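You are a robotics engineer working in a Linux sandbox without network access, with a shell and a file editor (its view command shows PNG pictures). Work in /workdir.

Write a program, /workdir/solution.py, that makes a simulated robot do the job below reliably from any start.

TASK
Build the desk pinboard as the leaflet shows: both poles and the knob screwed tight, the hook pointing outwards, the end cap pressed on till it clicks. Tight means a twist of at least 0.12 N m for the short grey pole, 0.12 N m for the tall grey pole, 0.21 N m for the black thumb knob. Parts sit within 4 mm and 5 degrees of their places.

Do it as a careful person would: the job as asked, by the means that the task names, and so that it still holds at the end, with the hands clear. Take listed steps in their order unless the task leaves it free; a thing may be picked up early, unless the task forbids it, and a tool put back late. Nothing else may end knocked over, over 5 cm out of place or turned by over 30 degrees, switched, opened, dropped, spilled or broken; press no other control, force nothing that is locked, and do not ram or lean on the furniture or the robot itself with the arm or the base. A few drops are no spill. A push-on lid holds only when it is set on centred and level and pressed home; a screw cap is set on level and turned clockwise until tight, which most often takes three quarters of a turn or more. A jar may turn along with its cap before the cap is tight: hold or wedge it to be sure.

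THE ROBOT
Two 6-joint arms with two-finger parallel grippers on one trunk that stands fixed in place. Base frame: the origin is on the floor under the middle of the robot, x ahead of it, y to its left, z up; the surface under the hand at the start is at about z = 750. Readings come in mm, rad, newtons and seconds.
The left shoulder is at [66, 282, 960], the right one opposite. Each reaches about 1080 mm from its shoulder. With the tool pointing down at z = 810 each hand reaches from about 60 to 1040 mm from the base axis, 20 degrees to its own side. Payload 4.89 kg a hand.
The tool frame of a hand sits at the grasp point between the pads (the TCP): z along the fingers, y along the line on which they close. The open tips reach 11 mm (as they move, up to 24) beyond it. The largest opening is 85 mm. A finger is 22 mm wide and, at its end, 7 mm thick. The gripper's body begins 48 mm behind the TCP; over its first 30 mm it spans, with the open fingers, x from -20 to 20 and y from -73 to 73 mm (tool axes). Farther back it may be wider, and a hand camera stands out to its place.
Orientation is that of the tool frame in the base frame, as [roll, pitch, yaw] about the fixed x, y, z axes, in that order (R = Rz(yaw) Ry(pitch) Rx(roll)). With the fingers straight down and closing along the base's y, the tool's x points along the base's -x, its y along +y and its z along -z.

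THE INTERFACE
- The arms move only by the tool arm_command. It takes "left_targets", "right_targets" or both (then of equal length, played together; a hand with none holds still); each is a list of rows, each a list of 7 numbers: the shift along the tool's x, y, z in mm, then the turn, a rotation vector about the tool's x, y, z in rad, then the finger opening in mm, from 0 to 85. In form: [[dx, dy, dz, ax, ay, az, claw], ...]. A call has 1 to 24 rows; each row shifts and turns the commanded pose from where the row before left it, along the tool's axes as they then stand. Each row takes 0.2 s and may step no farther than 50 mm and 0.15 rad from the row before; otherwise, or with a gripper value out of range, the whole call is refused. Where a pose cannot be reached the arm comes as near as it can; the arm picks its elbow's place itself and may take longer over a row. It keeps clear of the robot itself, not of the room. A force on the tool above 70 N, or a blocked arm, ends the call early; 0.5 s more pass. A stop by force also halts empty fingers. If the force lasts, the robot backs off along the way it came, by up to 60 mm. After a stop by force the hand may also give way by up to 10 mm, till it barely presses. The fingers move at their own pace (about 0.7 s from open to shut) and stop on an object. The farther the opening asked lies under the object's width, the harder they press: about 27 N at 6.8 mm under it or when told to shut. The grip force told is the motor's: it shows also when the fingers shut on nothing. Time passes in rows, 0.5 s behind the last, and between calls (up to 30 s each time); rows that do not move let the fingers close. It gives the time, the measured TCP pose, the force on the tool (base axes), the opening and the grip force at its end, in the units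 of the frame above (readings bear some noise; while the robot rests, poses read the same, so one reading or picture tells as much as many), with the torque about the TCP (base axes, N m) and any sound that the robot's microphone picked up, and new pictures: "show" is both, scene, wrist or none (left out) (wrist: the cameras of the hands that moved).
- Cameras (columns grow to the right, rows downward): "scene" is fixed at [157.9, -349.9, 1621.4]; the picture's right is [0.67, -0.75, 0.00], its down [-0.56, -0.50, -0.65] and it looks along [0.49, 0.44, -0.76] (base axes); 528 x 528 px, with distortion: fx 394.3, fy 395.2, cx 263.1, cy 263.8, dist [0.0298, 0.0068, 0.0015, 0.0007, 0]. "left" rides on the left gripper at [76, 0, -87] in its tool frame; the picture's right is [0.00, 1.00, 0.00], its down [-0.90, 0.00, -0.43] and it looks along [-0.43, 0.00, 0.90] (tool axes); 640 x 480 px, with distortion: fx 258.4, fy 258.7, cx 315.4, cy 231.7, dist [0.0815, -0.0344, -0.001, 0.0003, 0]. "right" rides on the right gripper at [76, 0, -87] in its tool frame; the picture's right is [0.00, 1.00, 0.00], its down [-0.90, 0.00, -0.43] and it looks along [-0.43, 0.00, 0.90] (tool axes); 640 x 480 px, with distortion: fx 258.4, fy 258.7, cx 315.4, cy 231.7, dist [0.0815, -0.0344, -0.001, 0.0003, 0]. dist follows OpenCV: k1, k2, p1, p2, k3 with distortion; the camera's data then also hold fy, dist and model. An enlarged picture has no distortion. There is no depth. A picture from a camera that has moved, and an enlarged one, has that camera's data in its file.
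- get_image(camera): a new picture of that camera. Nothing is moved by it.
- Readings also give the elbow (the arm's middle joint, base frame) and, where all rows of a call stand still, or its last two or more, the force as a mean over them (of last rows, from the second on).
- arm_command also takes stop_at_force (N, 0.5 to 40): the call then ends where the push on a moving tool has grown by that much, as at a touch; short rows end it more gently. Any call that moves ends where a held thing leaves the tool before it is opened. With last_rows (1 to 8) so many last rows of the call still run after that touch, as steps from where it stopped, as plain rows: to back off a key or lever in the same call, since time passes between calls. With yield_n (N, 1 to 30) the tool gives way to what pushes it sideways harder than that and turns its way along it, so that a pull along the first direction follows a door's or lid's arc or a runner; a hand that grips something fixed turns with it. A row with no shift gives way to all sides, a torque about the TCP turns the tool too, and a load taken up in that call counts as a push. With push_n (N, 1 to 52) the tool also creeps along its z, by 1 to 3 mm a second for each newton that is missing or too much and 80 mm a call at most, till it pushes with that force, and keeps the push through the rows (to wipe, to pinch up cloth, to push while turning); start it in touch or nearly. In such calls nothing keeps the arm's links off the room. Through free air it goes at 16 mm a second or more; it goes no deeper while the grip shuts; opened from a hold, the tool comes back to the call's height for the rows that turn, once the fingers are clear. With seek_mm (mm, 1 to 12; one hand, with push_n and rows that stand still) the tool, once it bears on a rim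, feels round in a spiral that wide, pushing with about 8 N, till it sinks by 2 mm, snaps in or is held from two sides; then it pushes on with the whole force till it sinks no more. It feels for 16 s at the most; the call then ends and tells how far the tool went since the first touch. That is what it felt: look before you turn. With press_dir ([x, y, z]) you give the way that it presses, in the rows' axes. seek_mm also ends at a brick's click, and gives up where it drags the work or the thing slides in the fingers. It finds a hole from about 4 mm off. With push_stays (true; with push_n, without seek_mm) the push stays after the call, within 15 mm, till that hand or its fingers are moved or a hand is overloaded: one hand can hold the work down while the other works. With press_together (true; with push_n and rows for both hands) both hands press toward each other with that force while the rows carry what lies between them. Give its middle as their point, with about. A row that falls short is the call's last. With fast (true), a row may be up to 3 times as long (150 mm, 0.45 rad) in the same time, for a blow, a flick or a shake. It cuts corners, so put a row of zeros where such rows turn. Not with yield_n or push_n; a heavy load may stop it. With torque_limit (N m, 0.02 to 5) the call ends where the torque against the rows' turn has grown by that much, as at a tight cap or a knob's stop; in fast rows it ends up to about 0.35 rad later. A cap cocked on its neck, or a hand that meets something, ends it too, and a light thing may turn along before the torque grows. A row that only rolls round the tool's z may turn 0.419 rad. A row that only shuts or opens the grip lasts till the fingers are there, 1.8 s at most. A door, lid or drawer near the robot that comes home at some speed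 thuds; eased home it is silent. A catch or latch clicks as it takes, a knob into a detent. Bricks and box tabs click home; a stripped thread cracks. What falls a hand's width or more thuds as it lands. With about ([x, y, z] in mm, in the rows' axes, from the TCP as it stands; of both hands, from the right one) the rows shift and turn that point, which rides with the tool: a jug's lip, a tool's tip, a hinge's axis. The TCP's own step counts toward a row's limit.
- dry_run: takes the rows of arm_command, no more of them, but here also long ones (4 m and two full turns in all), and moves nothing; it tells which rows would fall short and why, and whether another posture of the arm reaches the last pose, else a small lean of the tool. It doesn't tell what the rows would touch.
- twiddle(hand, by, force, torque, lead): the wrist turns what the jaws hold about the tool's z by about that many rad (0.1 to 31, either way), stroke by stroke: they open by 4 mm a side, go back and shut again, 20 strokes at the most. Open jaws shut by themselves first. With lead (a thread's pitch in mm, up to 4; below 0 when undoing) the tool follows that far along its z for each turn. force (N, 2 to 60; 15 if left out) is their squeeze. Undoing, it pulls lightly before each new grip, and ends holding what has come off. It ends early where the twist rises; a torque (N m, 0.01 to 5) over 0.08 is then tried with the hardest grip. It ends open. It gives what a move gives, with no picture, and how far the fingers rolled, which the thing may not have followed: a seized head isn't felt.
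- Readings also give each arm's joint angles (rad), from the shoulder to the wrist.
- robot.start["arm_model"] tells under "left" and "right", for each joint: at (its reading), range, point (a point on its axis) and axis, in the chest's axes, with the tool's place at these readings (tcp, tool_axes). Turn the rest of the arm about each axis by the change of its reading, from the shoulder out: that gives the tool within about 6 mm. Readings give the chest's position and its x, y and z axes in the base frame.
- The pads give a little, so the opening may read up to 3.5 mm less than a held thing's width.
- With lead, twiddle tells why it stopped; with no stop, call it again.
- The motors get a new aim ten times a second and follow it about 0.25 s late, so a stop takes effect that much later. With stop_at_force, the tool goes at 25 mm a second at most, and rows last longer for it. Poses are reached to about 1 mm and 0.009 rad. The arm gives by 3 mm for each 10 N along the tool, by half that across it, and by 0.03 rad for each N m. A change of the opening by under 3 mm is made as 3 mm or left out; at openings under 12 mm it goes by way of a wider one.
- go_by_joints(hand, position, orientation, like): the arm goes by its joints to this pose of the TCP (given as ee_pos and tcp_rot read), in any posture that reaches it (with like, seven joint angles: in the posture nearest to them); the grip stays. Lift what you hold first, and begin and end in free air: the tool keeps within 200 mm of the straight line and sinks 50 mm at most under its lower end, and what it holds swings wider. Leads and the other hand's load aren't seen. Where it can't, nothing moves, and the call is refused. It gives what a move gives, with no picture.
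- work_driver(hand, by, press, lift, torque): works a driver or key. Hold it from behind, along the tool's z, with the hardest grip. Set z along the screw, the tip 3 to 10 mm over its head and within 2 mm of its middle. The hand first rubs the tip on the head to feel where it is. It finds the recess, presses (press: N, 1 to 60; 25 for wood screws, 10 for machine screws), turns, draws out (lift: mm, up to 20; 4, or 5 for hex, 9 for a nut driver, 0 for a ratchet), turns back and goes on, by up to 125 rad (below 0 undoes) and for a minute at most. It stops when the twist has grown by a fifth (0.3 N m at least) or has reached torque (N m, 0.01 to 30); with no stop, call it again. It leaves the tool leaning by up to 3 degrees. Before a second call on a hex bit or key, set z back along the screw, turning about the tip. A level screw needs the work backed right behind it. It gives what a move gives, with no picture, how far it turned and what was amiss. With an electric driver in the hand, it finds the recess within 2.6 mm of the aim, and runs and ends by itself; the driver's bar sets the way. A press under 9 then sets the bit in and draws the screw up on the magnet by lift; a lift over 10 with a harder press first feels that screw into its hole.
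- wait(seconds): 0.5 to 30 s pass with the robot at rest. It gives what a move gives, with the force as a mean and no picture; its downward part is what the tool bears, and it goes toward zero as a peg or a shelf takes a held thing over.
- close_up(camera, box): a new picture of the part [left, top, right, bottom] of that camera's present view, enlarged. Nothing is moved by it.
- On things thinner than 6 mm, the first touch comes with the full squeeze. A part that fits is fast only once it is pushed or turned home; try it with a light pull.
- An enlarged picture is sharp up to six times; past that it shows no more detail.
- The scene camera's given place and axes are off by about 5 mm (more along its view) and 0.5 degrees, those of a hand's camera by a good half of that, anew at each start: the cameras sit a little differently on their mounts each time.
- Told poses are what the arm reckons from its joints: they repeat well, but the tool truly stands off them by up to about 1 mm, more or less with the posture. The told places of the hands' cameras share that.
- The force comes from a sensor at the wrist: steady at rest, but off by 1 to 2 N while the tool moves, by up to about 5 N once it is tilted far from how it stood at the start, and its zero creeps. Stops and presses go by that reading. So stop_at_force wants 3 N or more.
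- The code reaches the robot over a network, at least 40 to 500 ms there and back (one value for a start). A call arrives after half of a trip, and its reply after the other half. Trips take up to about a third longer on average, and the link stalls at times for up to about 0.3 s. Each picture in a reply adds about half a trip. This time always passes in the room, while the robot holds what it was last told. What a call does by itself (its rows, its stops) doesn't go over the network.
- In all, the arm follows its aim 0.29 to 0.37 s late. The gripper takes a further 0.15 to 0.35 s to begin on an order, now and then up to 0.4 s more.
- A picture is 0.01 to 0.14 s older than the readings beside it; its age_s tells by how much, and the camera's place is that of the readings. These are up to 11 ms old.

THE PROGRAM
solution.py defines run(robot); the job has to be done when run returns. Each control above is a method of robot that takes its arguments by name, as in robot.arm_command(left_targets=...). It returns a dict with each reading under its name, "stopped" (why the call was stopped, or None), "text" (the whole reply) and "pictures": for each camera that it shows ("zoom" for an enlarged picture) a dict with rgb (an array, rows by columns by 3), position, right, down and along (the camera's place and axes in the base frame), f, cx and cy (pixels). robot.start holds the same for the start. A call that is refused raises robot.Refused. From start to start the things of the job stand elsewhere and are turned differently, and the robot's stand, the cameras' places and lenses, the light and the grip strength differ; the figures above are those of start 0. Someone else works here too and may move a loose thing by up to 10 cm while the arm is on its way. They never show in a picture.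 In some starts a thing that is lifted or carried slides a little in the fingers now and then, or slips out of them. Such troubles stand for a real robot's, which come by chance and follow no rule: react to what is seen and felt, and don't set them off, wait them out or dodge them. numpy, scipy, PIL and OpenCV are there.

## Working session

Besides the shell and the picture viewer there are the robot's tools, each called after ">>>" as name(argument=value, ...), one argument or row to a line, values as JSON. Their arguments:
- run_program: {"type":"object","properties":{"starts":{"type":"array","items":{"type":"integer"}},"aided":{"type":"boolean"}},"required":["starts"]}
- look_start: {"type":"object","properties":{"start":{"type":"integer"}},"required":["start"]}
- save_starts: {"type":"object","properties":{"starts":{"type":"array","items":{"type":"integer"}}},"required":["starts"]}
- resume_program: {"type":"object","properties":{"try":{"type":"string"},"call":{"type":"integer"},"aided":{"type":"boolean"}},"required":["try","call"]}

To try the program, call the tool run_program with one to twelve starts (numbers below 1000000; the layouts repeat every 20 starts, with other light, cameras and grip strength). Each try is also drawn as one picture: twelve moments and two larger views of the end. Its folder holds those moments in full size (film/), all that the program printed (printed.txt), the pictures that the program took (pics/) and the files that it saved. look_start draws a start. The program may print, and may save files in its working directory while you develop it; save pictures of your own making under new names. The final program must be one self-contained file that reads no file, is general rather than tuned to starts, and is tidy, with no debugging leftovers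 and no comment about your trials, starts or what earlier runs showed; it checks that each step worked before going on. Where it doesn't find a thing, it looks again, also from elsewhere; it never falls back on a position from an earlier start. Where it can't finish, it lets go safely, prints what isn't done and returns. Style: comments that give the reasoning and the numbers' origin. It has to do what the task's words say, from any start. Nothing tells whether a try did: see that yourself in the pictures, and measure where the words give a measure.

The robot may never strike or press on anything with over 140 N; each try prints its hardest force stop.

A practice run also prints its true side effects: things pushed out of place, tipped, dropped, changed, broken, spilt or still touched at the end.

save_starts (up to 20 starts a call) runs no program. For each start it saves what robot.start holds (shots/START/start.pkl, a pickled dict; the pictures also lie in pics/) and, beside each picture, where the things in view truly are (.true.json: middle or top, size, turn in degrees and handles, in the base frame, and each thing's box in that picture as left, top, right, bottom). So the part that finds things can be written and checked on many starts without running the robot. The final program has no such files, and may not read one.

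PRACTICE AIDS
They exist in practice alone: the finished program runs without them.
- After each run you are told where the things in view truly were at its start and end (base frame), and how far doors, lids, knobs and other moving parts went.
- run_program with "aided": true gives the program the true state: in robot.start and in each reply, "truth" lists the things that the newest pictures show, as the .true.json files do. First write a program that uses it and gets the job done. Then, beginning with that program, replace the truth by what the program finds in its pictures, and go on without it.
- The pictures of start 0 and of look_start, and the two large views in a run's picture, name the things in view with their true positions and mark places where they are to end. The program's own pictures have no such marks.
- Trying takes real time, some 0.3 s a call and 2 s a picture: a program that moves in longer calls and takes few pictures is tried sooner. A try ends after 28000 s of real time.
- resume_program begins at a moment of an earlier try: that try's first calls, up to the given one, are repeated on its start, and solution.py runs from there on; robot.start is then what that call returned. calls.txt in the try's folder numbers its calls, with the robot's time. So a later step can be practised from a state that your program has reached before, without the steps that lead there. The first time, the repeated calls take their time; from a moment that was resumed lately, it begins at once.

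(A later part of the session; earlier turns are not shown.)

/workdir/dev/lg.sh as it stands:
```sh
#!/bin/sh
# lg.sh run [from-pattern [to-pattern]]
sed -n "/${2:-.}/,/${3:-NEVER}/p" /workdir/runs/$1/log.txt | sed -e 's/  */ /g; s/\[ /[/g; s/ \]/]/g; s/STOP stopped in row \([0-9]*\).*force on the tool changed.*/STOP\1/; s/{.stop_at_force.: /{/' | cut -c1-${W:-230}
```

>>> run_program(
  starts=[9,13,10,5],
  aided=true,
)

```text
start 9: the program ran to its end; ended at 1551 s after 561 calls; force stops 0; side effects: none; picture: runs/026_start9/film.png
truly, at the start (base frame, mm): pinboard base middle [659.0, 45.0, 765.0], turned -89.0 degrees; pen ledge middle [517.0, 31.0, 760.0], turned -90.0 degrees; pink felt panel middle [817.0, 330.0, 816.0], turned -99.0 degrees; headset hook middle [713.0, 322.0, 761.0], turned -106.0 degrees; purple spacer middle [688.0, -183.0, 772.0], turned 112.0 degrees; small maple shelf middle [556.0, 386.0, 761.0], turned 83.0 degrees; teal pen cup middle [628.0, 499.0, 781.0], turned 46.0 degrees; short grey pole middle [701.0, -290.0, 828.0], turned -93.0 degrees; tall grey pole middle [698.0, -354.0, 857.0], turned -93.0 degrees; cream end cap middle [488.0, -193.0, 760.0], turned 104.0 degrees; black thumb knob middle [501.0, -397.0, 760.0], turned 160.0 degrees; pole block middle [700.0, -322.0, 768.0], turned -93.0 degrees; yellow card pack middle [700.0, -485.0, 760.0], turned -6.0 degrees; pinboard leaflet middle [843.0, -152.0, 895.0], turned -91.0 degrees; board wiper middle [560.0, -485.0, 760.0], turned 4.0 degrees; panel rest middle [817.0, 330.0, 764.0], turned -99.0 degrees
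truly, at the end (base frame, mm): pinboard base middle [659.0, 45.0, 765.0], turned -88.0 degrees; pen ledge middle [655.0, 44.0, 774.0], turned -89.0 degrees; pink felt panel middle [682.0, 46.0, 828.0], turned 92.0 degrees; headset hook middle [677.0, 204.0, 898.0], turned -87.0 degrees; purple spacer middle [686.0, -90.0, 910.0], turned 119.0 degrees; small maple shelf middle [686.0, -90.0, 944.0], turned 37.0 degrees; teal pen cup middle [639.0, 132.0, 799.0], turned -44.0 degrees; short grey pole middle [678.0, 180.0, 840.0], turned -104.0 degrees; tall grey pole middle [685.0, -89.0, 869.0], turned -82.0 degrees; cream end cap middle [678.0, 180.0, 914.0], turned 136.0 degrees; black thumb knob middle [685.0, -89.0, 966.0], turned -179.0 degrees
truly, parts that move: brown kit box lid flap turns from 90 (shut) to 0 (open) degrees: 0 at the start, 0 to 0 on the way, 0 at the end; brown kit box left lid wing turns from 90 (shut) to 0 (open) degrees: 0 at the start, 0 to 0 on the way, 0 at the end

start 13: the program ran to its end; ended at 212 s after 167 calls; force stops 0; side effects: pb tray is still touched; picture: runs/026_start13/film.png
truly, at the start (base frame, mm): pinboard base middle [699.0, 68.0, 765.0], turned -89.0 degrees; pen ledge middle [576.0, 46.0, 760.0], turned -89.0 degrees; pink felt panel middle [860.0, 411.0, 816.0], turned -94.0 degrees; headset hook middle [723.0, 588.0, 761.0], turned -176.0 degrees; purple spacer middle [666.0, -357.0, 772.0], turned -180.0 degrees; small maple shelf middle [698.0, 368.0, 761.0], turned 77.0 degrees; teal pen cup middle [783.0, 503.0, 781.0], turned -134.0 degrees; short grey pole middle [618.0, -188.0, 828.0], turned -61.0 degrees; tall grey pole middle [649.0, -244.0, 857.0], turned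 -61.0 degrees; cream end cap middle [591.0, -333.0, 760.0], turned 90.0 degrees; black thumb knob middle [764.0, -156.0, 760.0], turned 0.0 degrees; pole block middle [633.0, -216.0, 768.0], turned -61.0 degrees; board wiper middle [610.0, -435.0, 760.0], turned 4.0 degrees; yellow card pack middle [750.0, -435.0, 760.0], turned -6.0 degrees; pinboard leaflet middle [887.0, 34.0, 895.0], turned -88.0 degrees
truly, at the end (base frame, mm): pinboard base middle [699.0, 68.0, 765.0], turned -89.0 degrees; pen ledge middle [698.0, 69.0, 798.0], turned -89.0 degrees; pink felt panel middle [860.0, 411.0, 816.0], turned -94.0 degrees; headset hook middle [723.0, 588.0, 761.0], turned -176.0 degrees; purple spacer middle [666.0, -357.0, 772.0], turned -180.0 degrees; small maple shelf middle [698.0, 368.0, 761.0], turned 77.0 degrees; teal pen cup middle [783.0, 503.0, 781.0], turned -134.0 degrees; short grey pole middle [618.0, -188.0, 828.0], turned -61.0 degrees; tall grey pole middle [649.0, -244.0, 857.0], turned -61.0 degrees; cream end cap middle [591.0, -333.0, 760.0], turned 90.0 degrees; black thumb knob middle [764.0, -156.0, 760.0], turned 0.0 degrees; pinboard leaflet middle [887.0, 34.0, 895.0], turned -88.0 degrees; pole block middle [633.0, -216.0, 768.0], turned -61.0 degrees; yellow card pack middle [750.0, -435.0, 760.0], turned -6.0 degrees
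SETBACK the ledge does not find its way over the rim

start 10: the program ran to its end; ended at 1312 s after 573 calls; force stops 0; side effects: none; picture: runs/026_start10/film.png
truly, at the start (base frame, mm): pinboard base middle [657.0, 74.0, 765.0], turned 95.0 degrees; pen ledge middle [528.0, -14.0, 760.0], turned 90.0 degrees; pink felt panel middle [773.0, 333.0, 816.0], turned -99.0 degrees; headset hook middle [680.0, 354.0, 761.0], turned -100.0 degrees; purple spacer middle [636.0, -420.0, 772.0], turned 179.0 degrees; small maple shelf middle [540.0, 367.0, 761.0], turned -164.0 degrees; teal pen cup middle [536.0, 523.0, 781.0], turned -11.0 degrees; short grey pole middle [702.0, -279.0, 828.0], turned -100.0 degrees; tall grey pole middle [692.0, -342.0, 857.0], turned -100.0 degrees; cream end cap middle [630.0, -201.0, 760.0], turned 61.0 degrees; black thumb knob middle [737.0, -188.0, 760.0], turned 82.0 degrees; panel rest middle [773.0, 333.0, 764.0], turned -99.0 degrees; pole block middle [697.0, -311.0, 768.0], turned -100.0 degrees; pinboard leaflet middle [845.0, -50.0, 895.0], turned -89.0 degrees; board wiper middle [560.0, -485.0, 760.0], turned 4.0 degrees; yellow card pack middle [700.0, -485.0, 760.0], turned -6.0 degrees
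truly, at the end (base frame, mm): pinboard base middle [657.0, 74.0, 765.0], turned 95.0 degrees; pen ledge middle [661.0, 74.0, 774.0], turned 95.0 degrees; pink felt panel middle [634.0, 71.0, 828.0], turned 95.0 degrees; headset hook middle [648.0, -86.0, 898.0], turned 94.0 degrees; small maple shelf middle [623.0, 206.0, 944.0], turned 170.0 degrees; teal pen cup middle [683.0, -13.0, 799.0], turned 93.0 degrees; short grey pole middle [646.0, -63.0, 840.0], turned -118.0 degrees; tall grey pole middle [622.0, 206.0, 869.0], turned -67.0 degrees; cream end cap middle [646.0, -63.0, 914.0], turned 80.0 degrees; black thumb knob middle [622.0, 206.0, 966.0], turned 88.0 degrees
truly, parts that move: brown kit box lid flap turns from 90 (shut) to 0 (open) degrees: 0 at the start, 0 to 0 on the way, 0 at the end; brown kit box lid turns from 90 (shut) to 0 (open) degrees: 0 at the start, 0 to 0 on the way, 0 at the end
SETBACK the panel is not seen where it should be
SETBACK the panel does not stay where it was seen

start 5: the program ran to its end; ended at 1417 s after 545 calls; force stops 0; side effects: none; picture: runs/026_start5/film.png
truly, at the start (base frame, mm): pinboard base middle [648.0, 74.0, 765.0], turned -90.0 degrees; pen ledge middle [529.0, 60.0, 760.0], turned -87.0 degrees; pink felt panel middle [828.0, 332.0, 816.0], turned -95.0 degrees; headset hook middle [690.0, 345.0, 761.0], turned -104.0 degrees; purple spacer middle [737.0, -130.0, 772.0], turned 174.0 degrees; small maple shelf middle [537.0, 348.0, 761.0], turned -10.0 degrees; teal pen cup middle [550.0, 510.0, 781.0], turned 102.0 degrees; short grey pole middle [679.0, -260.0, 828.0], turned -77.0 degrees; tall grey pole middle [693.0, -323.0, 857.0], turned -77.0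 degrees; cream end cap middle [550.0, -348.0, 760.0], turned -154.0 degrees; black thumb knob middle [570.0, -160.0, 760.0], turned -142.0 degrees; pole block middle [686.0, -291.0, 768.0], turned -77.0 degrees; panel rest middle [828.0, 332.0, 764.0], turned -95.0 degrees; pinboard leaflet middle [845.0, -133.0, 895.0], turned -91.0 degrees; board wiper middle [560.0, -485.0, 760.0], turned 4.0 degrees; yellow card pack middle [700.0, -485.0, 760.0], turned -6.0 degrees
truly, at the end (base frame, mm): pinboard base middle [648.0, 74.0, 765.0], turned -89.0 degrees; pen ledge middle [646.0, 73.0, 774.0], turned -89.0 degrees; pink felt panel middle [672.0, 74.0, 828.0], turned 91.0 degrees; headset hook middle [670.0, 233.0, 898.0], turned -89.0 degrees; purple spacer middle [673.0, -61.0, 910.0], turned -165.0 degrees; small maple shelf middle [672.0, -60.0, 944.0], turned -53.0 degrees; teal pen cup middle [629.0, 162.0, 799.0], turned 30.0 degrees; short grey pole middle [670.0, 210.0, 840.0], turned -17.0 degrees; tall grey pole middle [673.0, -60.0, 869.0], turned -70.0 degrees; cream end cap middle [670.0, 210.0, 914.0], turned -120.0 degrees; black thumb knob middle [673.0, -60.0, 966.0], turned -158.0 degrees
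truly, parts that move: brown kit box lid flap turns from 90 (shut) to 0 (open) degrees: 0 at the start, 0 to 0 on the way, 0 at the end; brown kit box left lid wing turns from 90 (shut) to 0 (open) degrees: 0 at the start, 0 to 0 on the way, 0 at the end
```

```bash
cd /workdir
W=260 dev/lg.sh 026_start9 "===== panel" | grep -v -E "fit v|^ w |shut|choose|lookouts"
```

```text
===== panel
 SIGHT rel [-0.74 -1.37 212.88] r[0.07 -0.15 -0.29] (1.3s)
 RINGS h178 shift[0. 0.] [0.75 0.01 -2.27] [0.77 3.09 -1.18] 0.89 w12.5
 RINGS h149 shift[0. 0.] [0.27 0.06 -2.85] [0.29 3.62 -1.49] 0.87 w12.5
 RINGS h149 shift[0. -1.99] [0.47 -0.16 -3.12] [0.47 0.97 -1.6] 0.91 w12.5
 RINGS h135 shift[0. -1.99] [0.06 -0.03 -1.75] [0.07 -0.28 -0.63] 0.92 w12.5
 RINGS h76 shift[0. -1.99] [0.13 -0.05 -4.96] [0.14 -0.01 -3.04] 0.85 w12.5
 RINGS h38 shift[0. -1.99] [0.04 -0.54 -2.77] [0.05 -2.33 -1.73] 0.87 w12.7
 [left n18 {6} miss2.2] t674 p[681.5 73.4 880.3] F[-2.1 0.8 0.3] T[-0.09 -0.05 0.05] w11.5 STOP17
 SIGHT rel [-0.18 1.03 -0.03] r[0.25 0.1 0.01] (1.2s)
===== spacer
 SIGHT rel [-0.48 -0.19 87.29] r[-0.08 0.66 105.05] (1.1s)
 SIGHT rel [-0.16 0.24 87.43] r[-0.02 0.17 105.17] (1.0s)
 SIGHT rel [0.81 0.33 -0.28] r[0.17 -0.12 -0.] (0.9s)
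===== hook
SEARCH hook
 truth {'name': 'headset hook', 'centre': [737.0, 245.0, 761.0], 'size': [74.0, 27.0, 22.0], 'yaw': -112.0, 'tilt': 0, 'foot_top_z': [750.0, 772.0]}
 SIGHT rel [-0.77 1.1 50.2] r[0.43 0.21 -1.56] (1.5s)
 SIGHT rel [-0.23 -0.41 50.18] r[0.08 -0.39 -0.09] (1.2s)
 SIGHT rel [-0.36 -0.07 1.43] r[-0.3 -2.99 0.1] (1.1s)
===== end cap
 SIGHT rel [0.59 1.59 34.11] r[-4.71 2.05 134.88] (0.8s)
 SIGHT rel [0.37 -0.53 34.3] r[-1.87 0.84 134.94] (0.8s)
 SIGHT rel [0.34 0.17 33.82] r[-0.96 0.06 134.91] (0.9s)
 [right n4 {6} miss4.6] t996 p[676.3 179.7 932.6] F[0.2 0.9 2.4] T[-0.21 0.12 0.02] w24.0 rel [0.34 0.27 2.62] r[-0.96 0.06 134.91] STOP4
 [right n9 {6} miss5.4] t1006 p[678.4 179.2 950.4] F[0.5 0.5 2.2] T[-0.1 0.07 0.02] w0.0 STOP9
 [right n10 {'push_n': 20, 'press_dir': [0.09093072440862186, 0.006333561978150307, 0.9958370797229794]} miss1.8] t1009 p[678.2 178.8 948.6] F[-1.4 -2.7 19.8] T[-0.23 0.35 0.07] w0.0 ['heard: snap']
 [right n10 {'push_n': 35, 'press_dir': [0.09087445682576008, 0.012540218245046201, 0.9957833981458969]} miss0.2] t1012 p[678.1 178.7 948.5] F[-3.9 -4.4 34.8] T[-0.33 0.38 0.06] w0.0 
 [right n10 {'push_n': 50, 'press_dir': [0.09485716863455732, 0.013530946184575936, 0.9953989306072141]} miss0.1] t1016 p[678.1 178.7 948.4] F[-5.9 -6.4 50.2] T[-0.39 0.49 0.06] w0.0 
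 [right n5 {} miss29.2] t1018 p[678.5 178.8 974.2] F[1. 0.8 0.] T[-0.14 0.12 0.01] w0.0 
 SIGHT rel [-0.68 0.33 1.73] r[0.95 0.57 0.] (1.0s)
===== shelf
 SIGHT rel [0.23 -1.43 48.32] r[-0.22 -0.39 59.69] (1.5s)
 SIGHT rel [0.1 -0.13 48.01] r[-0.16 -0.43 59.69] (1.4s)
 SIGHT rel [0.13 -0.16 48.31] r[-0.13 -0.56 59.69] (1.4s)
 SIGHT rel [0.09 0.35 0.19] r[-0.06 0.26 -0.] (1.1s)
===== knob
 SIGHT rel [0.76 -0.63 39.21] r[-0.28 -0.67 104.76] (1.2s)
 SIGHT rel [0.29 0.52 39.19] r[-0.01 -0.58 104.76] (1.2s)
 SIGHT rel [-0.02 -0.21 39.29] r[-0.47 0.24 104.76] (1.1s)
 [right n6 {6} miss8.1] t1237 p[686.2 -88.8 988.2] F[0.4 1. 1.1] T[-0.19 0.11 0.05] w31.9 rel [0.09 -0.28 6.1] r[-1.01 0.07 104.76] STOP3
 [screwed] t1414 p[684.7 -89.1 981.8] F[1. 0.7 0.6] T[-0.1 0.13 0.02] w54.0 
 SIGHT rel [-0.42 -0.36 0.69] r[0.2 0. 0.] (0.8s)
===== cup
 SIGHT rel [-0.66 -1.62 36.74] r[-0.8 -0.35 89.61] (1.2s)
 SIGHT rel [0.26 0.2 36.6] r[-0.33 -0.36 89.54] (1.1s)
 SIGHT rel [0.18 0.28 36.65] r[-0.33 -0.37 89.54] (1.2s)
 [left n13 {} miss4.1] t1530 p[401.5 373.2 1198.] F[-2.7 3. -2.5] T[-0.51 -0.45 -0.04] w51.6 
 SIGHT rel [-0.13 0.55 0.14] r[0.03 0.06 -0.] (1.1s)
```

```bash
cd /workdir; W=150 dev/lg.sh 026_start13 | head -32;  W=150 dev/lg.sh 026_start10 "===== panel" "===== spacer" | grep -v see_board | head -30
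```

```text
cal left [-0.51 1.05 -3.6] r[0.29 -0.1 -0.15] [602.22 46.79 750.] r[0.01 -0.04 -89.1] 0.307100403070679
cal right [-1.19 -1.19 1.65] r[0.05 -0.4 0.24] [601.89 45.14 750.] r[0.02 -0.07 -89.15] 0.27803875245480836
===== ledge
 choose ledge: left Hold(x=0, y=-39, floor=6, width=48, heading=0) lean 0 roll 1.13 (0.6s)
 fit v1 ledge_loose [601.85 46.51 750.36] r[0.02 -0.07 -89.13] sup 0.88 n488 shift [-0.04 1.37 0.36] r[-0. -0. 0.02]
 [shut] t56 p[563.2 46.7 777.7] F[-0.9 0.4 1.6] T[0.03 0.09 0.08] w48.1 
 lookouts right [136. -509. 301.] [-342. -197. 229.] (0.7s)
 fit v2 ledge_see_board [725.23 64.42 750.7] r[-0.37 0.04 -88.96] sup 0.74 n491 shift [2.97 -3.88 0.21] r[-0.21 0.26 0.04]
 fit v4 ledge_see_board [722.46 67.93 749.77] r[-0.15 -0.04 -88.74] sup 0.83 n455 shift [-0.4 -0.42 -0.52] r[-0.12 0.07 0.26]
 fit v6 ledge_sight [720.46 66.93 807.94] r[-0.01 0.44 -89.05] sup 0.68 n2030 shift [-1.63 -2.34 -2.23] r[0.45 -0.03 -0.08]
 SIGHT rel [1.44 -1.86 43.94] r[-0.28 0.28 -0.05] (1.5s)
 w [-0.56 -0.22 43.83] F[0.3 0.6 -0.7] T[-0.1 0.04 0.04]
 w [-0.07 0.45 19.11] F[-1.3 1.1 4.5] T[-0.32 -0.17 0.03]
 fit v10 ledge_see_board [722.36 68.03 749.74] r[-0.17 -0.04 -88.73] sup 0.80 n466 shift [-0.53 -0.31 -0.58] r[-0.14 0.08 0.27]
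 fit v12 ledge_see_board [724.88 66.66 748.68] r[-0.16 0.16 -88.94] sup 0.82 n418 shift [2.54 -1.75 -1.32] r[-0. 0.2 0.06]
 fit v14 ledge_sight [722.54 68.44 790.43] r[-0.08 0.27 -89.11] sup 0.68 n1915 shift [-0.18 0.15 -0.75] r[-0.06 -0.22 0.07]
 SIGHT rel [-0.03 0.24 26.43] r[-0.22 0.12 -0.11] (1.5s)
 w [0.09 -0.06 26.93] F[-0.1 0.9 -1.] T[-0.13 -0.01 0.04]
 [left n1 {} miss4.0] t92 p[685.4 70.7 808.1] F[-1.6 1.1 6.3] T[-0.18 -0.16 0.04] w48.1 rel [-0.17 0.07 19.88] r[0.29 -0.34 -0.06] 
 w [-0.17 0.07 19.88] F[-1.7 0.9 6.3] T[-0.18 -0.18 0.05]
 fit v18 ledge_see_board [724.51 68.06 747.77] r[-0.16 0.17 -88.95] sup 0.84 n420 shift [2.21 -0.35 -2.23] r[-0. 0.21 0.05]
 fit v20 ledge_see_board [721.9 67.98 749.8] r[-0.22 -0.01 -88.75] sup 0.79 n468 shift [-0.9 -0.36 -0.55] r[-0.15 0.13 0.25]
 fit v22 ledge_sight [722.12 68.67 789.34] r[-0.03 0.32 -89.18] sup 0.69 n1909 shift [-0.06 0.07 0.19] r[-0.01 0.06 0.06]
 SIGHT rel [-0.26 -0.17 25.34] r[-0.22 0.19 -0.18] (1.4s)
 w [-0.17 -0.28 26.04] F[0.3 0.5 -1.5] T[-0.07 0.05 0.01]
 [left n1 {} miss3.8] t106 p[685.8 70.5 808.1] F[-2. 1. 7.2] T[-0.23 -0.23 0.] w48.1 rel [0.12 0.54 19.69] r[0.3 -0.22 -0.18] 
 w [0.12 0.54 19.69] F[-2. 0.9 7.3] T[-0.22 -0.23 0.01]
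 fit v26 ledge_see_board [722.05 68.03 749.67] r[-0.17 -0.02 -88.75] sup 0.80 n480 shift [-0.79 -0.32 -0.61] r[-0.12 0.09 0.25]
 fit v28 ledge_see_board [725. 65.59 749.42] r[-0.14 0.17 -88.97] sup 0.82 n416 shift [2.73 -2.83 -0.53] r[0.02 0.2 0.03]
 fit v30 ledge_sight [722.72 68.98 789.98] r[-0.07 0.09 -89.1] sup 0.69 n1921 shift [0.34 0.05 0.05] r[-0.11 -0.17 -0.07]
 SIGHT rel [-0.56 0.43 25.98] r[-0.1 0.01 -0.1] (1.5s)
 w [-1.18 -0.26 26.58] F[0.3 0.5 -0.7] T[-0.08 0.07 0.02]
===== panel
 choose panel: left Hold(x=-30, y=0, floor=88, width=12, heading=3.141592653589793) lean 0 roll -1.31 (0.4s)
 fit v68 panel_loose [772.57 332.19 756.01] r[-0.02 -0.12 -98.9] sup 0.95 n64 shift [-0.43 -0.81 0.01] r[-0.09 -0.06 0.1]
 [shut] t517 p[777.2 362.3 868.8] F[0.2 -1. -0.1] T[0.05 0.09 0.] w9.3 
 lookouts right [-197. -342. 229.] [102. -381. 229.] (0.5s)
 fit v73 panel_sight [635.4 70.12 980.57] r[-0.17 0.14 95.43] sup 0.87 n1276 shift [-0.36 0.46 -0.41] r[-0.25 0.12 -0.15]
 SIGHT rel [-1.99 -1.44 212.57] r[-0.01 0.2 0.43] (1.4s)
 fit v77 panel_rings [632.9 72.3 750.57] r[0. 0. 95.] sup 0.75 n81 shift [0.41 0.85 0.57] r[0. 0. 0.]
 fit v78 panel_rings [633.15 71.97 944.67] r[-0.29 0.29 94.87] sup 0.80 n108 shift [0.06 0.33 -1.69] r[0.02 0.36 -0.13]
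 RINGS h178 shift[0. 0.] [0.06 0.33 -1.69] [0.06 0.95 0.02] 0.80 w12.4
 fit v79 panel_rings [633.08 72.28 750.06] r[0. 0. 95.01] sup 0.72 n99 shift [0.37 0.68 0.06] r[0. 0. 0.01]
 fit v80 panel_rings [633.46 72.11 916.64] r[-0.31 0.39 94.86] sup 0.83 n94 shift [0.17 -0.01 -1.39] r[0.07 0.44 -0.14]
 RINGS h149 shift[0. 0.] [0.17 -0.01 -1.39] [0.17 0.64 0.67] 0.83 w12.4
 fit v81 panel_rings [633.05 72.11 750.55] r[0. 0. 95.06] sup 0.91 n107 shift [0.2 0.73 0.55] r[0. 0. 0.06]
 fit v82 panel_rings [633.55 71.97 902.3] r[-0.33 0.29 94.96] sup 0.82 n96 shift [0.02 0.15 -1.61] r[-0.01 0.39 -0.04]
 RINGS h135 shift[0. 0.] [0.02 0.15 -1.61] [0.02 0.32 0.21] 0.82 w12.4
 fit v83 panel_rings [633.51 71.98 750.34] r[0. 0. 95.04] sup 0.72 n285 shift [0.03 0.27 0.34] r[0. 0. 0.04]
 fit v84 panel_rings [633.27 72.12 842.28] r[-0.15 0.13 94.92] sup 0.77 n102 shift [0.19 0.31 -1.64] r[-0.01 0.18 -0.08]
 RINGS h76 shift[0. 0.] [0.19 0.31 -1.64] [0.19 0.69 -0.81] 0.77 w12.4
 fit v85 panel_rings [633.55 72.35 750.54] r[0. 0. 95.06] sup 0.82 n253 shift [0.4 0.2 0.54] r[0. 0. 0.06]
 fit v86 panel_rings [633.26 71.7 803.3] r[-0.28 0.17 94.81] sup 0.86 n117 shift [-0.23 0.1 -3.38] r[-0.05 0.29 -0.19]
 RINGS h38 shift[0. 0.] [-0.23 0.1 -3.38] [-0.22 0.99 -2.02] 0.86 w12.4
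 [left n3 {} miss3.6] t593 p[636.7 40.8 917.9] F[-0.1 -0.4 0.2] T[0.07 -0.03 -0.01] w15.5 
 [left n3 {} miss3.6] t595 p[636.7 40.8 917.9] F[-0.2 -0.5 0.2] T[0.08 -0.05 -0.02] w11.5 
 [left n18 {6} miss6.0] t602 p[636.9 40.5 885.4] F[1.6 -0.7 -2.5] T[0.1 0.06 -0.04] w12.1 STOP16
 [left n14 {} miss3.6] t613 p[397.3 369.6 1197.6] F[0.8 -0.5 -0.8] T[-0.02 0.06 -0.01] w23.9 
 lookouts left [-220. 59. 138.] [135. 135. 191.] (0.8s)
 fit v91 panel_sight [631.7 72.27 766.12] r[0.49 -1.02 96.66] sup 0.40 n1134 shift [-2.09 0.3 -1.88] r[0.96 -0.29 1.67]
SETBACK the panel is not seen where it should be
SEARCH panel
```

```bash
cd /workdir && ls && wc -l src/*.py dev/*.py && cat src/10_geometry.py src/20_parts.py
```

```text
build.sh
dev
pics
runs
shots
solution.py
src
start0
tab.py
   223 src/10_geometry.py
    75 src/20_parts.py
    73 src/25_kit.py
   221 src/30_fit.py
   181 src/40_arm.py
   115 src/50_plan.py
   165 src/60_job.py
    95 src/65_fork.py
   203 src/70_build.py
     2 dev/_state.py
    45 dev/aid.py
    24 dev/aidlib.py
    61 dev/base.py
    38 dev/col.py
    50 dev/dims.py
    59 dev/e1.py
    13 dev/e2.py
    13 dev/e3.py
    28 dev/e4.py
    32 dev/e5.py
    26 dev/e6.py
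    30 dev/e7.py
    41 dev/e8.py
    36 dev/e9.py
    35 dev/exp.py
    14 dev/ld.py
    11 dev/lib.py
     9 dev/m.py
     5 dev/mkres.py
    14 dev/mont.py
    13 dev/rect.py
    28 dev/res.py
     8 dev/show.py
    10 dev/t1.py
    12 dev/t2.py
    12 dev/t3.py
    37 dev/t4.py
    13 dev/t5.py
    18 dev/t6.py
    21 dev/t7.py
    14 dev/t8.py
    16 dev/t9.py
    68 dev/trace.py
  2207 total
import math
from collections import namedtuple
from copy import copy
from functools import lru_cache
from itertools import combinations, product

import cv2
import numpy as np
from scipy.spatial.distance import cdist
from scipy.spatial.transform import Rotation

# ======================================================================================
# Frames. Lengths are in mm, angles in rad; a pose is a 4 x 4 matrix.
# ======================================================================================

UP = np.array([0.0, 0.0, 1.0])
DOWN = np.diag([-1.0, 1.0, -1.0])   # tool: fingers down, camera on the robot's side
TABLE = 750.0                       # height of the desk top, from the task


def turn(x=0.0, y=0.0, z=0.0):
    """The rotation matrix of the rotation vector (x, y, z)."""
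    return cv2.Rodrigues(np.array([x, y, z], float))[0]


def frame(place=(0, 0, 0), axes=None):
    pose = np.eye(4)
    pose[:3, 3] = place
    if axes is not None:
        pose[:3, :3] = axes
    return pose


inverse = np.linalg.inv


def apply(pose, points):
    return np.asarray(points, float) @ pose[:3, :3].T + pose[:3, 3]


def shifted(pose, by):
    return frame(by) @ pose


def raised(pose, by):
    return shifted(pose, by * UP)


def twist(step):
    """The pose that shifts by step[:3] and turns by step[3:]."""
    return frame(step[:3], turn(*step[3:]))


def rotvec(axes):
    return Rotation.from_matrix(axes).as_rotvec()


def heading(pose):
    return math.atan2(pose[1, 0], pose[0, 0])


def unit(vector):
    return vector / np.linalg.norm(vector, axis=-1, keepdims=True)


def wrap(angle):
    return (angle + math.pi) % (2 * math.pi) - math.pi


# ======================================================================================
# Solids: every thing is a few boxes and upright tubes in a frame of its own.
# ======================================================================================

class Box:
    def __init__(self, xs, ys, zs, colour=None, edges=True):
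        self.low, self.high = np.sort(np.array([xs, ys, zs], float), axis=1).T
        self.colour, self.edges = colour, edges

    def distance(self, points):
        """Signed distance of the points from the solid."""
        over = np.maximum(self.low - points, points - self.high)
        return np.linalg.norm(np.maximum(over, 0), axis=-1) + np.minimum(over.max(-1), 0)

    def blocks(self, points, rays):
        """Whether the solid lies on the way from each point to point + ray."""
        rays = np.where(np.abs(rays) < 1e-9, 1e-9, rays)
        a, b = (self.low - points) / rays, (self.high - points) / rays
        return np.maximum(np.minimum(a, b).max(-1), 0) < np.minimum(np.maximum(a, b).min(-1), 1)

    def outline(self, eye, step):
        """Points on the edges that may show in a picture, each with the edge's direction."""
        for axis in range(3):
            i, j = (axis + 1) % 3, (axis + 2) % 3
            for a in (self.low[i], self.high[i]):
                for b in (self.low[j], self.high[j]):
                    start, end = self.low.copy(), self.high.copy()
                    start[i] = end[i] = a
                    start[j] = end[j] = b
                    yield line_points(start, end, step)

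    def skin(self, step):
        """Points all over the surface, about step apart."""
        ticks = (np.linspace(a, b, math.ceil((b - a) / step) + 1) for a, b in zip(self.low, self.high))
        points = np.array(list(product(*ticks)))
        return points[self.distance(points) > -1e-6]


class Tube:
    def __init__(self, radius, zs, colour=None, bore=0.0, at=(0, 0), edges=True):
        self.low = np.array([*np.subtract(at, radius), zs[0]], float)
        self.high = np.array([*np.add(at, radius), zs[1]], float)
        self.radius, self.bore, self.colour, self.edges = radius, bore, colour, edges

    @property
    def at(self):
        return self.low[:2] + self.radius

    def distance(self, points):
        r = np.linalg.norm(points[..., :2] - self.at, axis=-1)
        across = np.maximum(r - self.radius, self.bore - r) if self.bore else r - self.radius
        along = np.maximum(self.low[2] - points[..., 2], points[..., 2] - self.high[2])
        return (np.hypot(np.maximum(across, 0), np.maximum(along, 0))
                + np.minimum(np.maximum(across, along), 0))

    def blocks(self, points, rays):
        start, way = points[:, :2] - self.at, rays[:, :2]
        square = (way ** 2).sum(-1) + 1e-12
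        nearest = -(start * way).sum(-1) / square
        miss = (start ** 2).sum(-1) - nearest ** 2 * square
        half, half_bore = (np.sqrt(np.maximum(r * r - miss, 0) / square)
                           for r in (self.radius, self.bore))
        rise = np.where(np.abs(rays[:, 2]) < 1e-9, 1e-9, rays[:, 2])
        a, b = (self.low[2] - points[:, 2]) / rise, (self.high[2] - points[:, 2]) / rise
        first = np.maximum(np.maximum(np.minimum(a, b), nearest - half), 0)
        last = np.minimum(np.minimum(np.maximum(a, b), nearest + half), 1)
        through_bore = (first >= nearest - half_bore) & (last <= nearest + half_bore)
        return (first < last) & ~through_bore

    def outline(self, eye, step):
        for radius in filter(None, (self.radius, self.bore)):
            count = max(12, int(2 * math.pi * radius / step))
            angle = np.arange(count) * 2 * math.pi / count
            out = np.c_[np.cos(angle), np.sin(angle), np.zeros(count)]
            for z in (self.low[2], self.high[2]):
                yield out * radius + [*self.at, z], np.cross(UP, out)
        to_eye = eye[:2] - self.at
        if np.linalg.norm(to_eye) > 1.5 * self.radius:
            for side in (-1, 1):
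                angle = (math.atan2(to_eye[1], to_eye[0])
                         + side * math.acos(self.radius / np.linalg.norm(to_eye)))
                x, y = self.at + self.radius * np.array([math.cos(angle), math.sin(angle)])
                yield line_points(np.array([x, y, self.low[2]]),
                                  np.array([x, y, self.high[2]]), step)

    def skin(self, step):
        angles = np.linspace(0, 2 * math.pi, max(8, int(2 * math.pi * self.radius / step)), False)
        levels = np.linspace(self.low[2], self.high[2], math.ceil((self.high - self.low)[2] / step) + 1)
        return np.array([[*(self.at + self.radius * np.array([math.cos(a), math.sin(a)])), z]
                         for a, z in product(angles, levels)])


class Balls:
    """A chain of balls, for an arm's links."""

    def __init__(self, centres, radii):
        self.centres, self.radii = centres, radii
        self.low, self.high = (centres - radii[:, None]).min(0), (centres + radii[:, None]).max(0)

    def distance(self, points):
        return (cdist(points, self.centres) - self.radii).min(1)

    def blocks(self, points, rays):
        to_centres = self.centres - points[:, None]
        shares = np.clip(np.einsum("ijk,ik->ij", to_centres, rays) / (rays ** 2).sum(1)[:, None], 0, 1)
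        return (np.linalg.norm(to_centres - shares[..., None] * rays[:, None], axis=2) < self.radii).any(1)


def line_points(start, end, step):
    """Points along a line, none within 2 mm of its ends, where corners are rounded."""
    length = np.linalg.norm(end - start)
    along = np.linspace(2, length - 2, int(max(length - 4, 0) / step))
    way = (end - start) / max(length, 1e-9)
    return start + along[:, None] * way, np.tile(way, (len(along), 1))


def moved(solid, by):
    solid = copy(solid)
    solid.low, solid.high = solid.low + by, solid.high + by
    return solid


def hull(solids):
    """The box round all the solids."""
    return Box(*zip(np.min([s.low for s in solids], 0), np.max([s.high for s in solids], 0)))


def skin(solids, step):
    return np.vstack([solid.skin(step) for solid in solids])


def gaps(points, radii, bodies, within):
    """The room between balls at the points and each body, a (pose, solids) pair, near them."""
    result = [within]
    for pose, solids in bodies:
        local = apply(inverse(pose), points)
        near = hull(solids).distance(local) - radii < within
        if near.any():
            result.append(min((solid.distance(local[near]) - radii[near]).min() for solid in solids))
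    return np.minimum(result, within)


def hidden(points, eye, bodies):
    """Which points one of the bodies hides from the eye."""
    rays = eye - points
    points = points + 0.4 * unit(rays)   # off the surface that they lie on
    result = np.zeros(len(points), bool)
    for pose, solids in bodies:
        local, local_rays = apply(inverse(pose), points), rays @ pose[:3, :3]
        if len(solids) == 1 or hull(solids).blocks(local, local_rays).any():
            for solid in solids:
                result |= solid.blocks(local, local_rays)
    return result


# ======================================================================================
# The kit, as measured in calibrated close-ups. The base's frame is the pinboard's: its
# origin lies on the desk midway between the studs, x runs from the short pole to the tall
# one and y to the back. The other parts have their origin under their holes.
# ======================================================================================

STUD = 135.0   # half the distance between the studs


def stud(x, foot, top):
    """An M6 stud with its chamfered end."""
    return [Tube(3, (foot, top - 0.6), at=(x, 0)), Tube(2.4, (top - 0.01, top), at=(x, 0))]


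def pole(length, foot=0.0):
    """A pole of 16 mm, chamfered to 11 mm at its top."""
    return [Tube(8, (foot, length - 3), "grey"), Tube(5.5, (length - 0.01, length))]


BASE = [Box((-159.7, 159.7), (-73, 26.4), (0.5, 13.6), "slate"),
        *stud(-STUD, 14, 31), *stud(STUD, 14, 31)]
LEDGE = [Box((-150, 150), (-14.9, 14.9), (0, 3.9), "cream"),
         Tube(4, (3.99, 4), at=(-STUD, 0)), Tube(5, (3.99, 4), at=(STUD, 0)),
         Box((-116, -55), (-67.2, -14.9), (0, 3.9), "cream"),
         Tube(24, (4, 14), "cream", bore=21, at=(-88, -41)),
         Box((-54.8, 114.8), (-62.9, -15.3), (0, 19.6), "cream")]
SHORT_POLE = pole(145)
TALL_POLE = pole(187.5) + stud(0, 187.5, 201.5)
PANEL = [Box((-119, 119), (-6, 6), (0, 119.5), "cream", edges=False),   # its edges are rounded
         Box((-114.6, 114.6), (-6.05, 6.05), (6, 113.8), "pink"),
         *(Tube(12.5, zs, "cream", bore=8.6, at=(x, 0))
           for x in (-STUD, STUD) for zs in ((0, 18), (102, 120)))]
SPACER = [Tube(12, (0, 45.2), "purple", bore=8.6)]
HOOK = [Tube(13.5, (0, 15), "black", bore=8.6),
        Box((-59.7, -12), (-6.3, 6.3), (0.5, 7.1), "black"),
        Box((-59.7, -53.8), (-6.3, 6.3), (7.1, 21.1), "black")]
CAP = [Tube(11.9, (0, 16.8), "cream"), Tube(8, (16.8, 19.5), "cream", edges=False)]
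SHELF = [Tube(60, (0, 8), "wood", bore=8.6), Tube(15, (8, 23), "cream", bore=8.6)]
KNOB = [Tube(15.7, (6, 18), "black"), Tube(11, (0, 6), "black", edges=False),
        Tube(9, (18, 20.5), "black", edges=False)]
CUP = [Tube(20, (2, 62), "teal", bore=17), Tube(17, (0, 3), "teal", edges=False)]


# What else stands on the desk. The leaflet is a board that leans back by 0.24 rad on a prop.
POLE_BLOCK = [Box((-60, 60), (-30, 30), (0, 36), "wood")]
PANEL_REST = [Box((-76, 76), (-28, 28), (0, 28), "dark wood")]
LEAFLET = [Box((-210, 210), (0, 4), (0, 297), "paper")]
WIPER = [Box((-52, 52), (-22, 22), (0, 21), "blue")]
CARDS = [Box((-38, 38), (-25, 25), (0, 20), "yellow")]


def tip_reach(opening):
    """How far the finger tips stand beyond the TCP: 24 mm when shut, 11 mm when open.

    The fingers swing on links of 57 mm, which stand straight at an opening of 12 mm.
    """
    return 24.2 - 57 + math.sqrt(57 ** 2 - (opening / 2 - 6) ** 2)


def gripper(opening):
    """The gripper's solids in the tool's frame, as the other hand's camera shows them."""
    half, tip = opening / 2, tip_reach(opening)
    solids = [Tube(39, (-190, -98)), Box((-20, 20), (-42, 42), (-100, -48)),
              Box((-56, -30), (-19, 19), (-122, -80))]
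    for side in (-1, 1):
        solids += [Box((-11, 11), (side * half, side * (half + 7.5)), (tip - 38, tip)),
                   Box((-11, 11), (side * half, side * (half + 14)), (tip - 38, tip - 8)),
                   Box((-14, 14), (side * half, side * (half + 30)), (tip - 54, tip - 40)),
                   Box((-20, 20), (side * min(half, 0.55 * half + 3), side * (0.45 * half + 54)),
                       (-98, tip - 50))]
    return solids


CAMERA_HOUSING = Box((38, 98), (-14, 14), (-125, -82))
```

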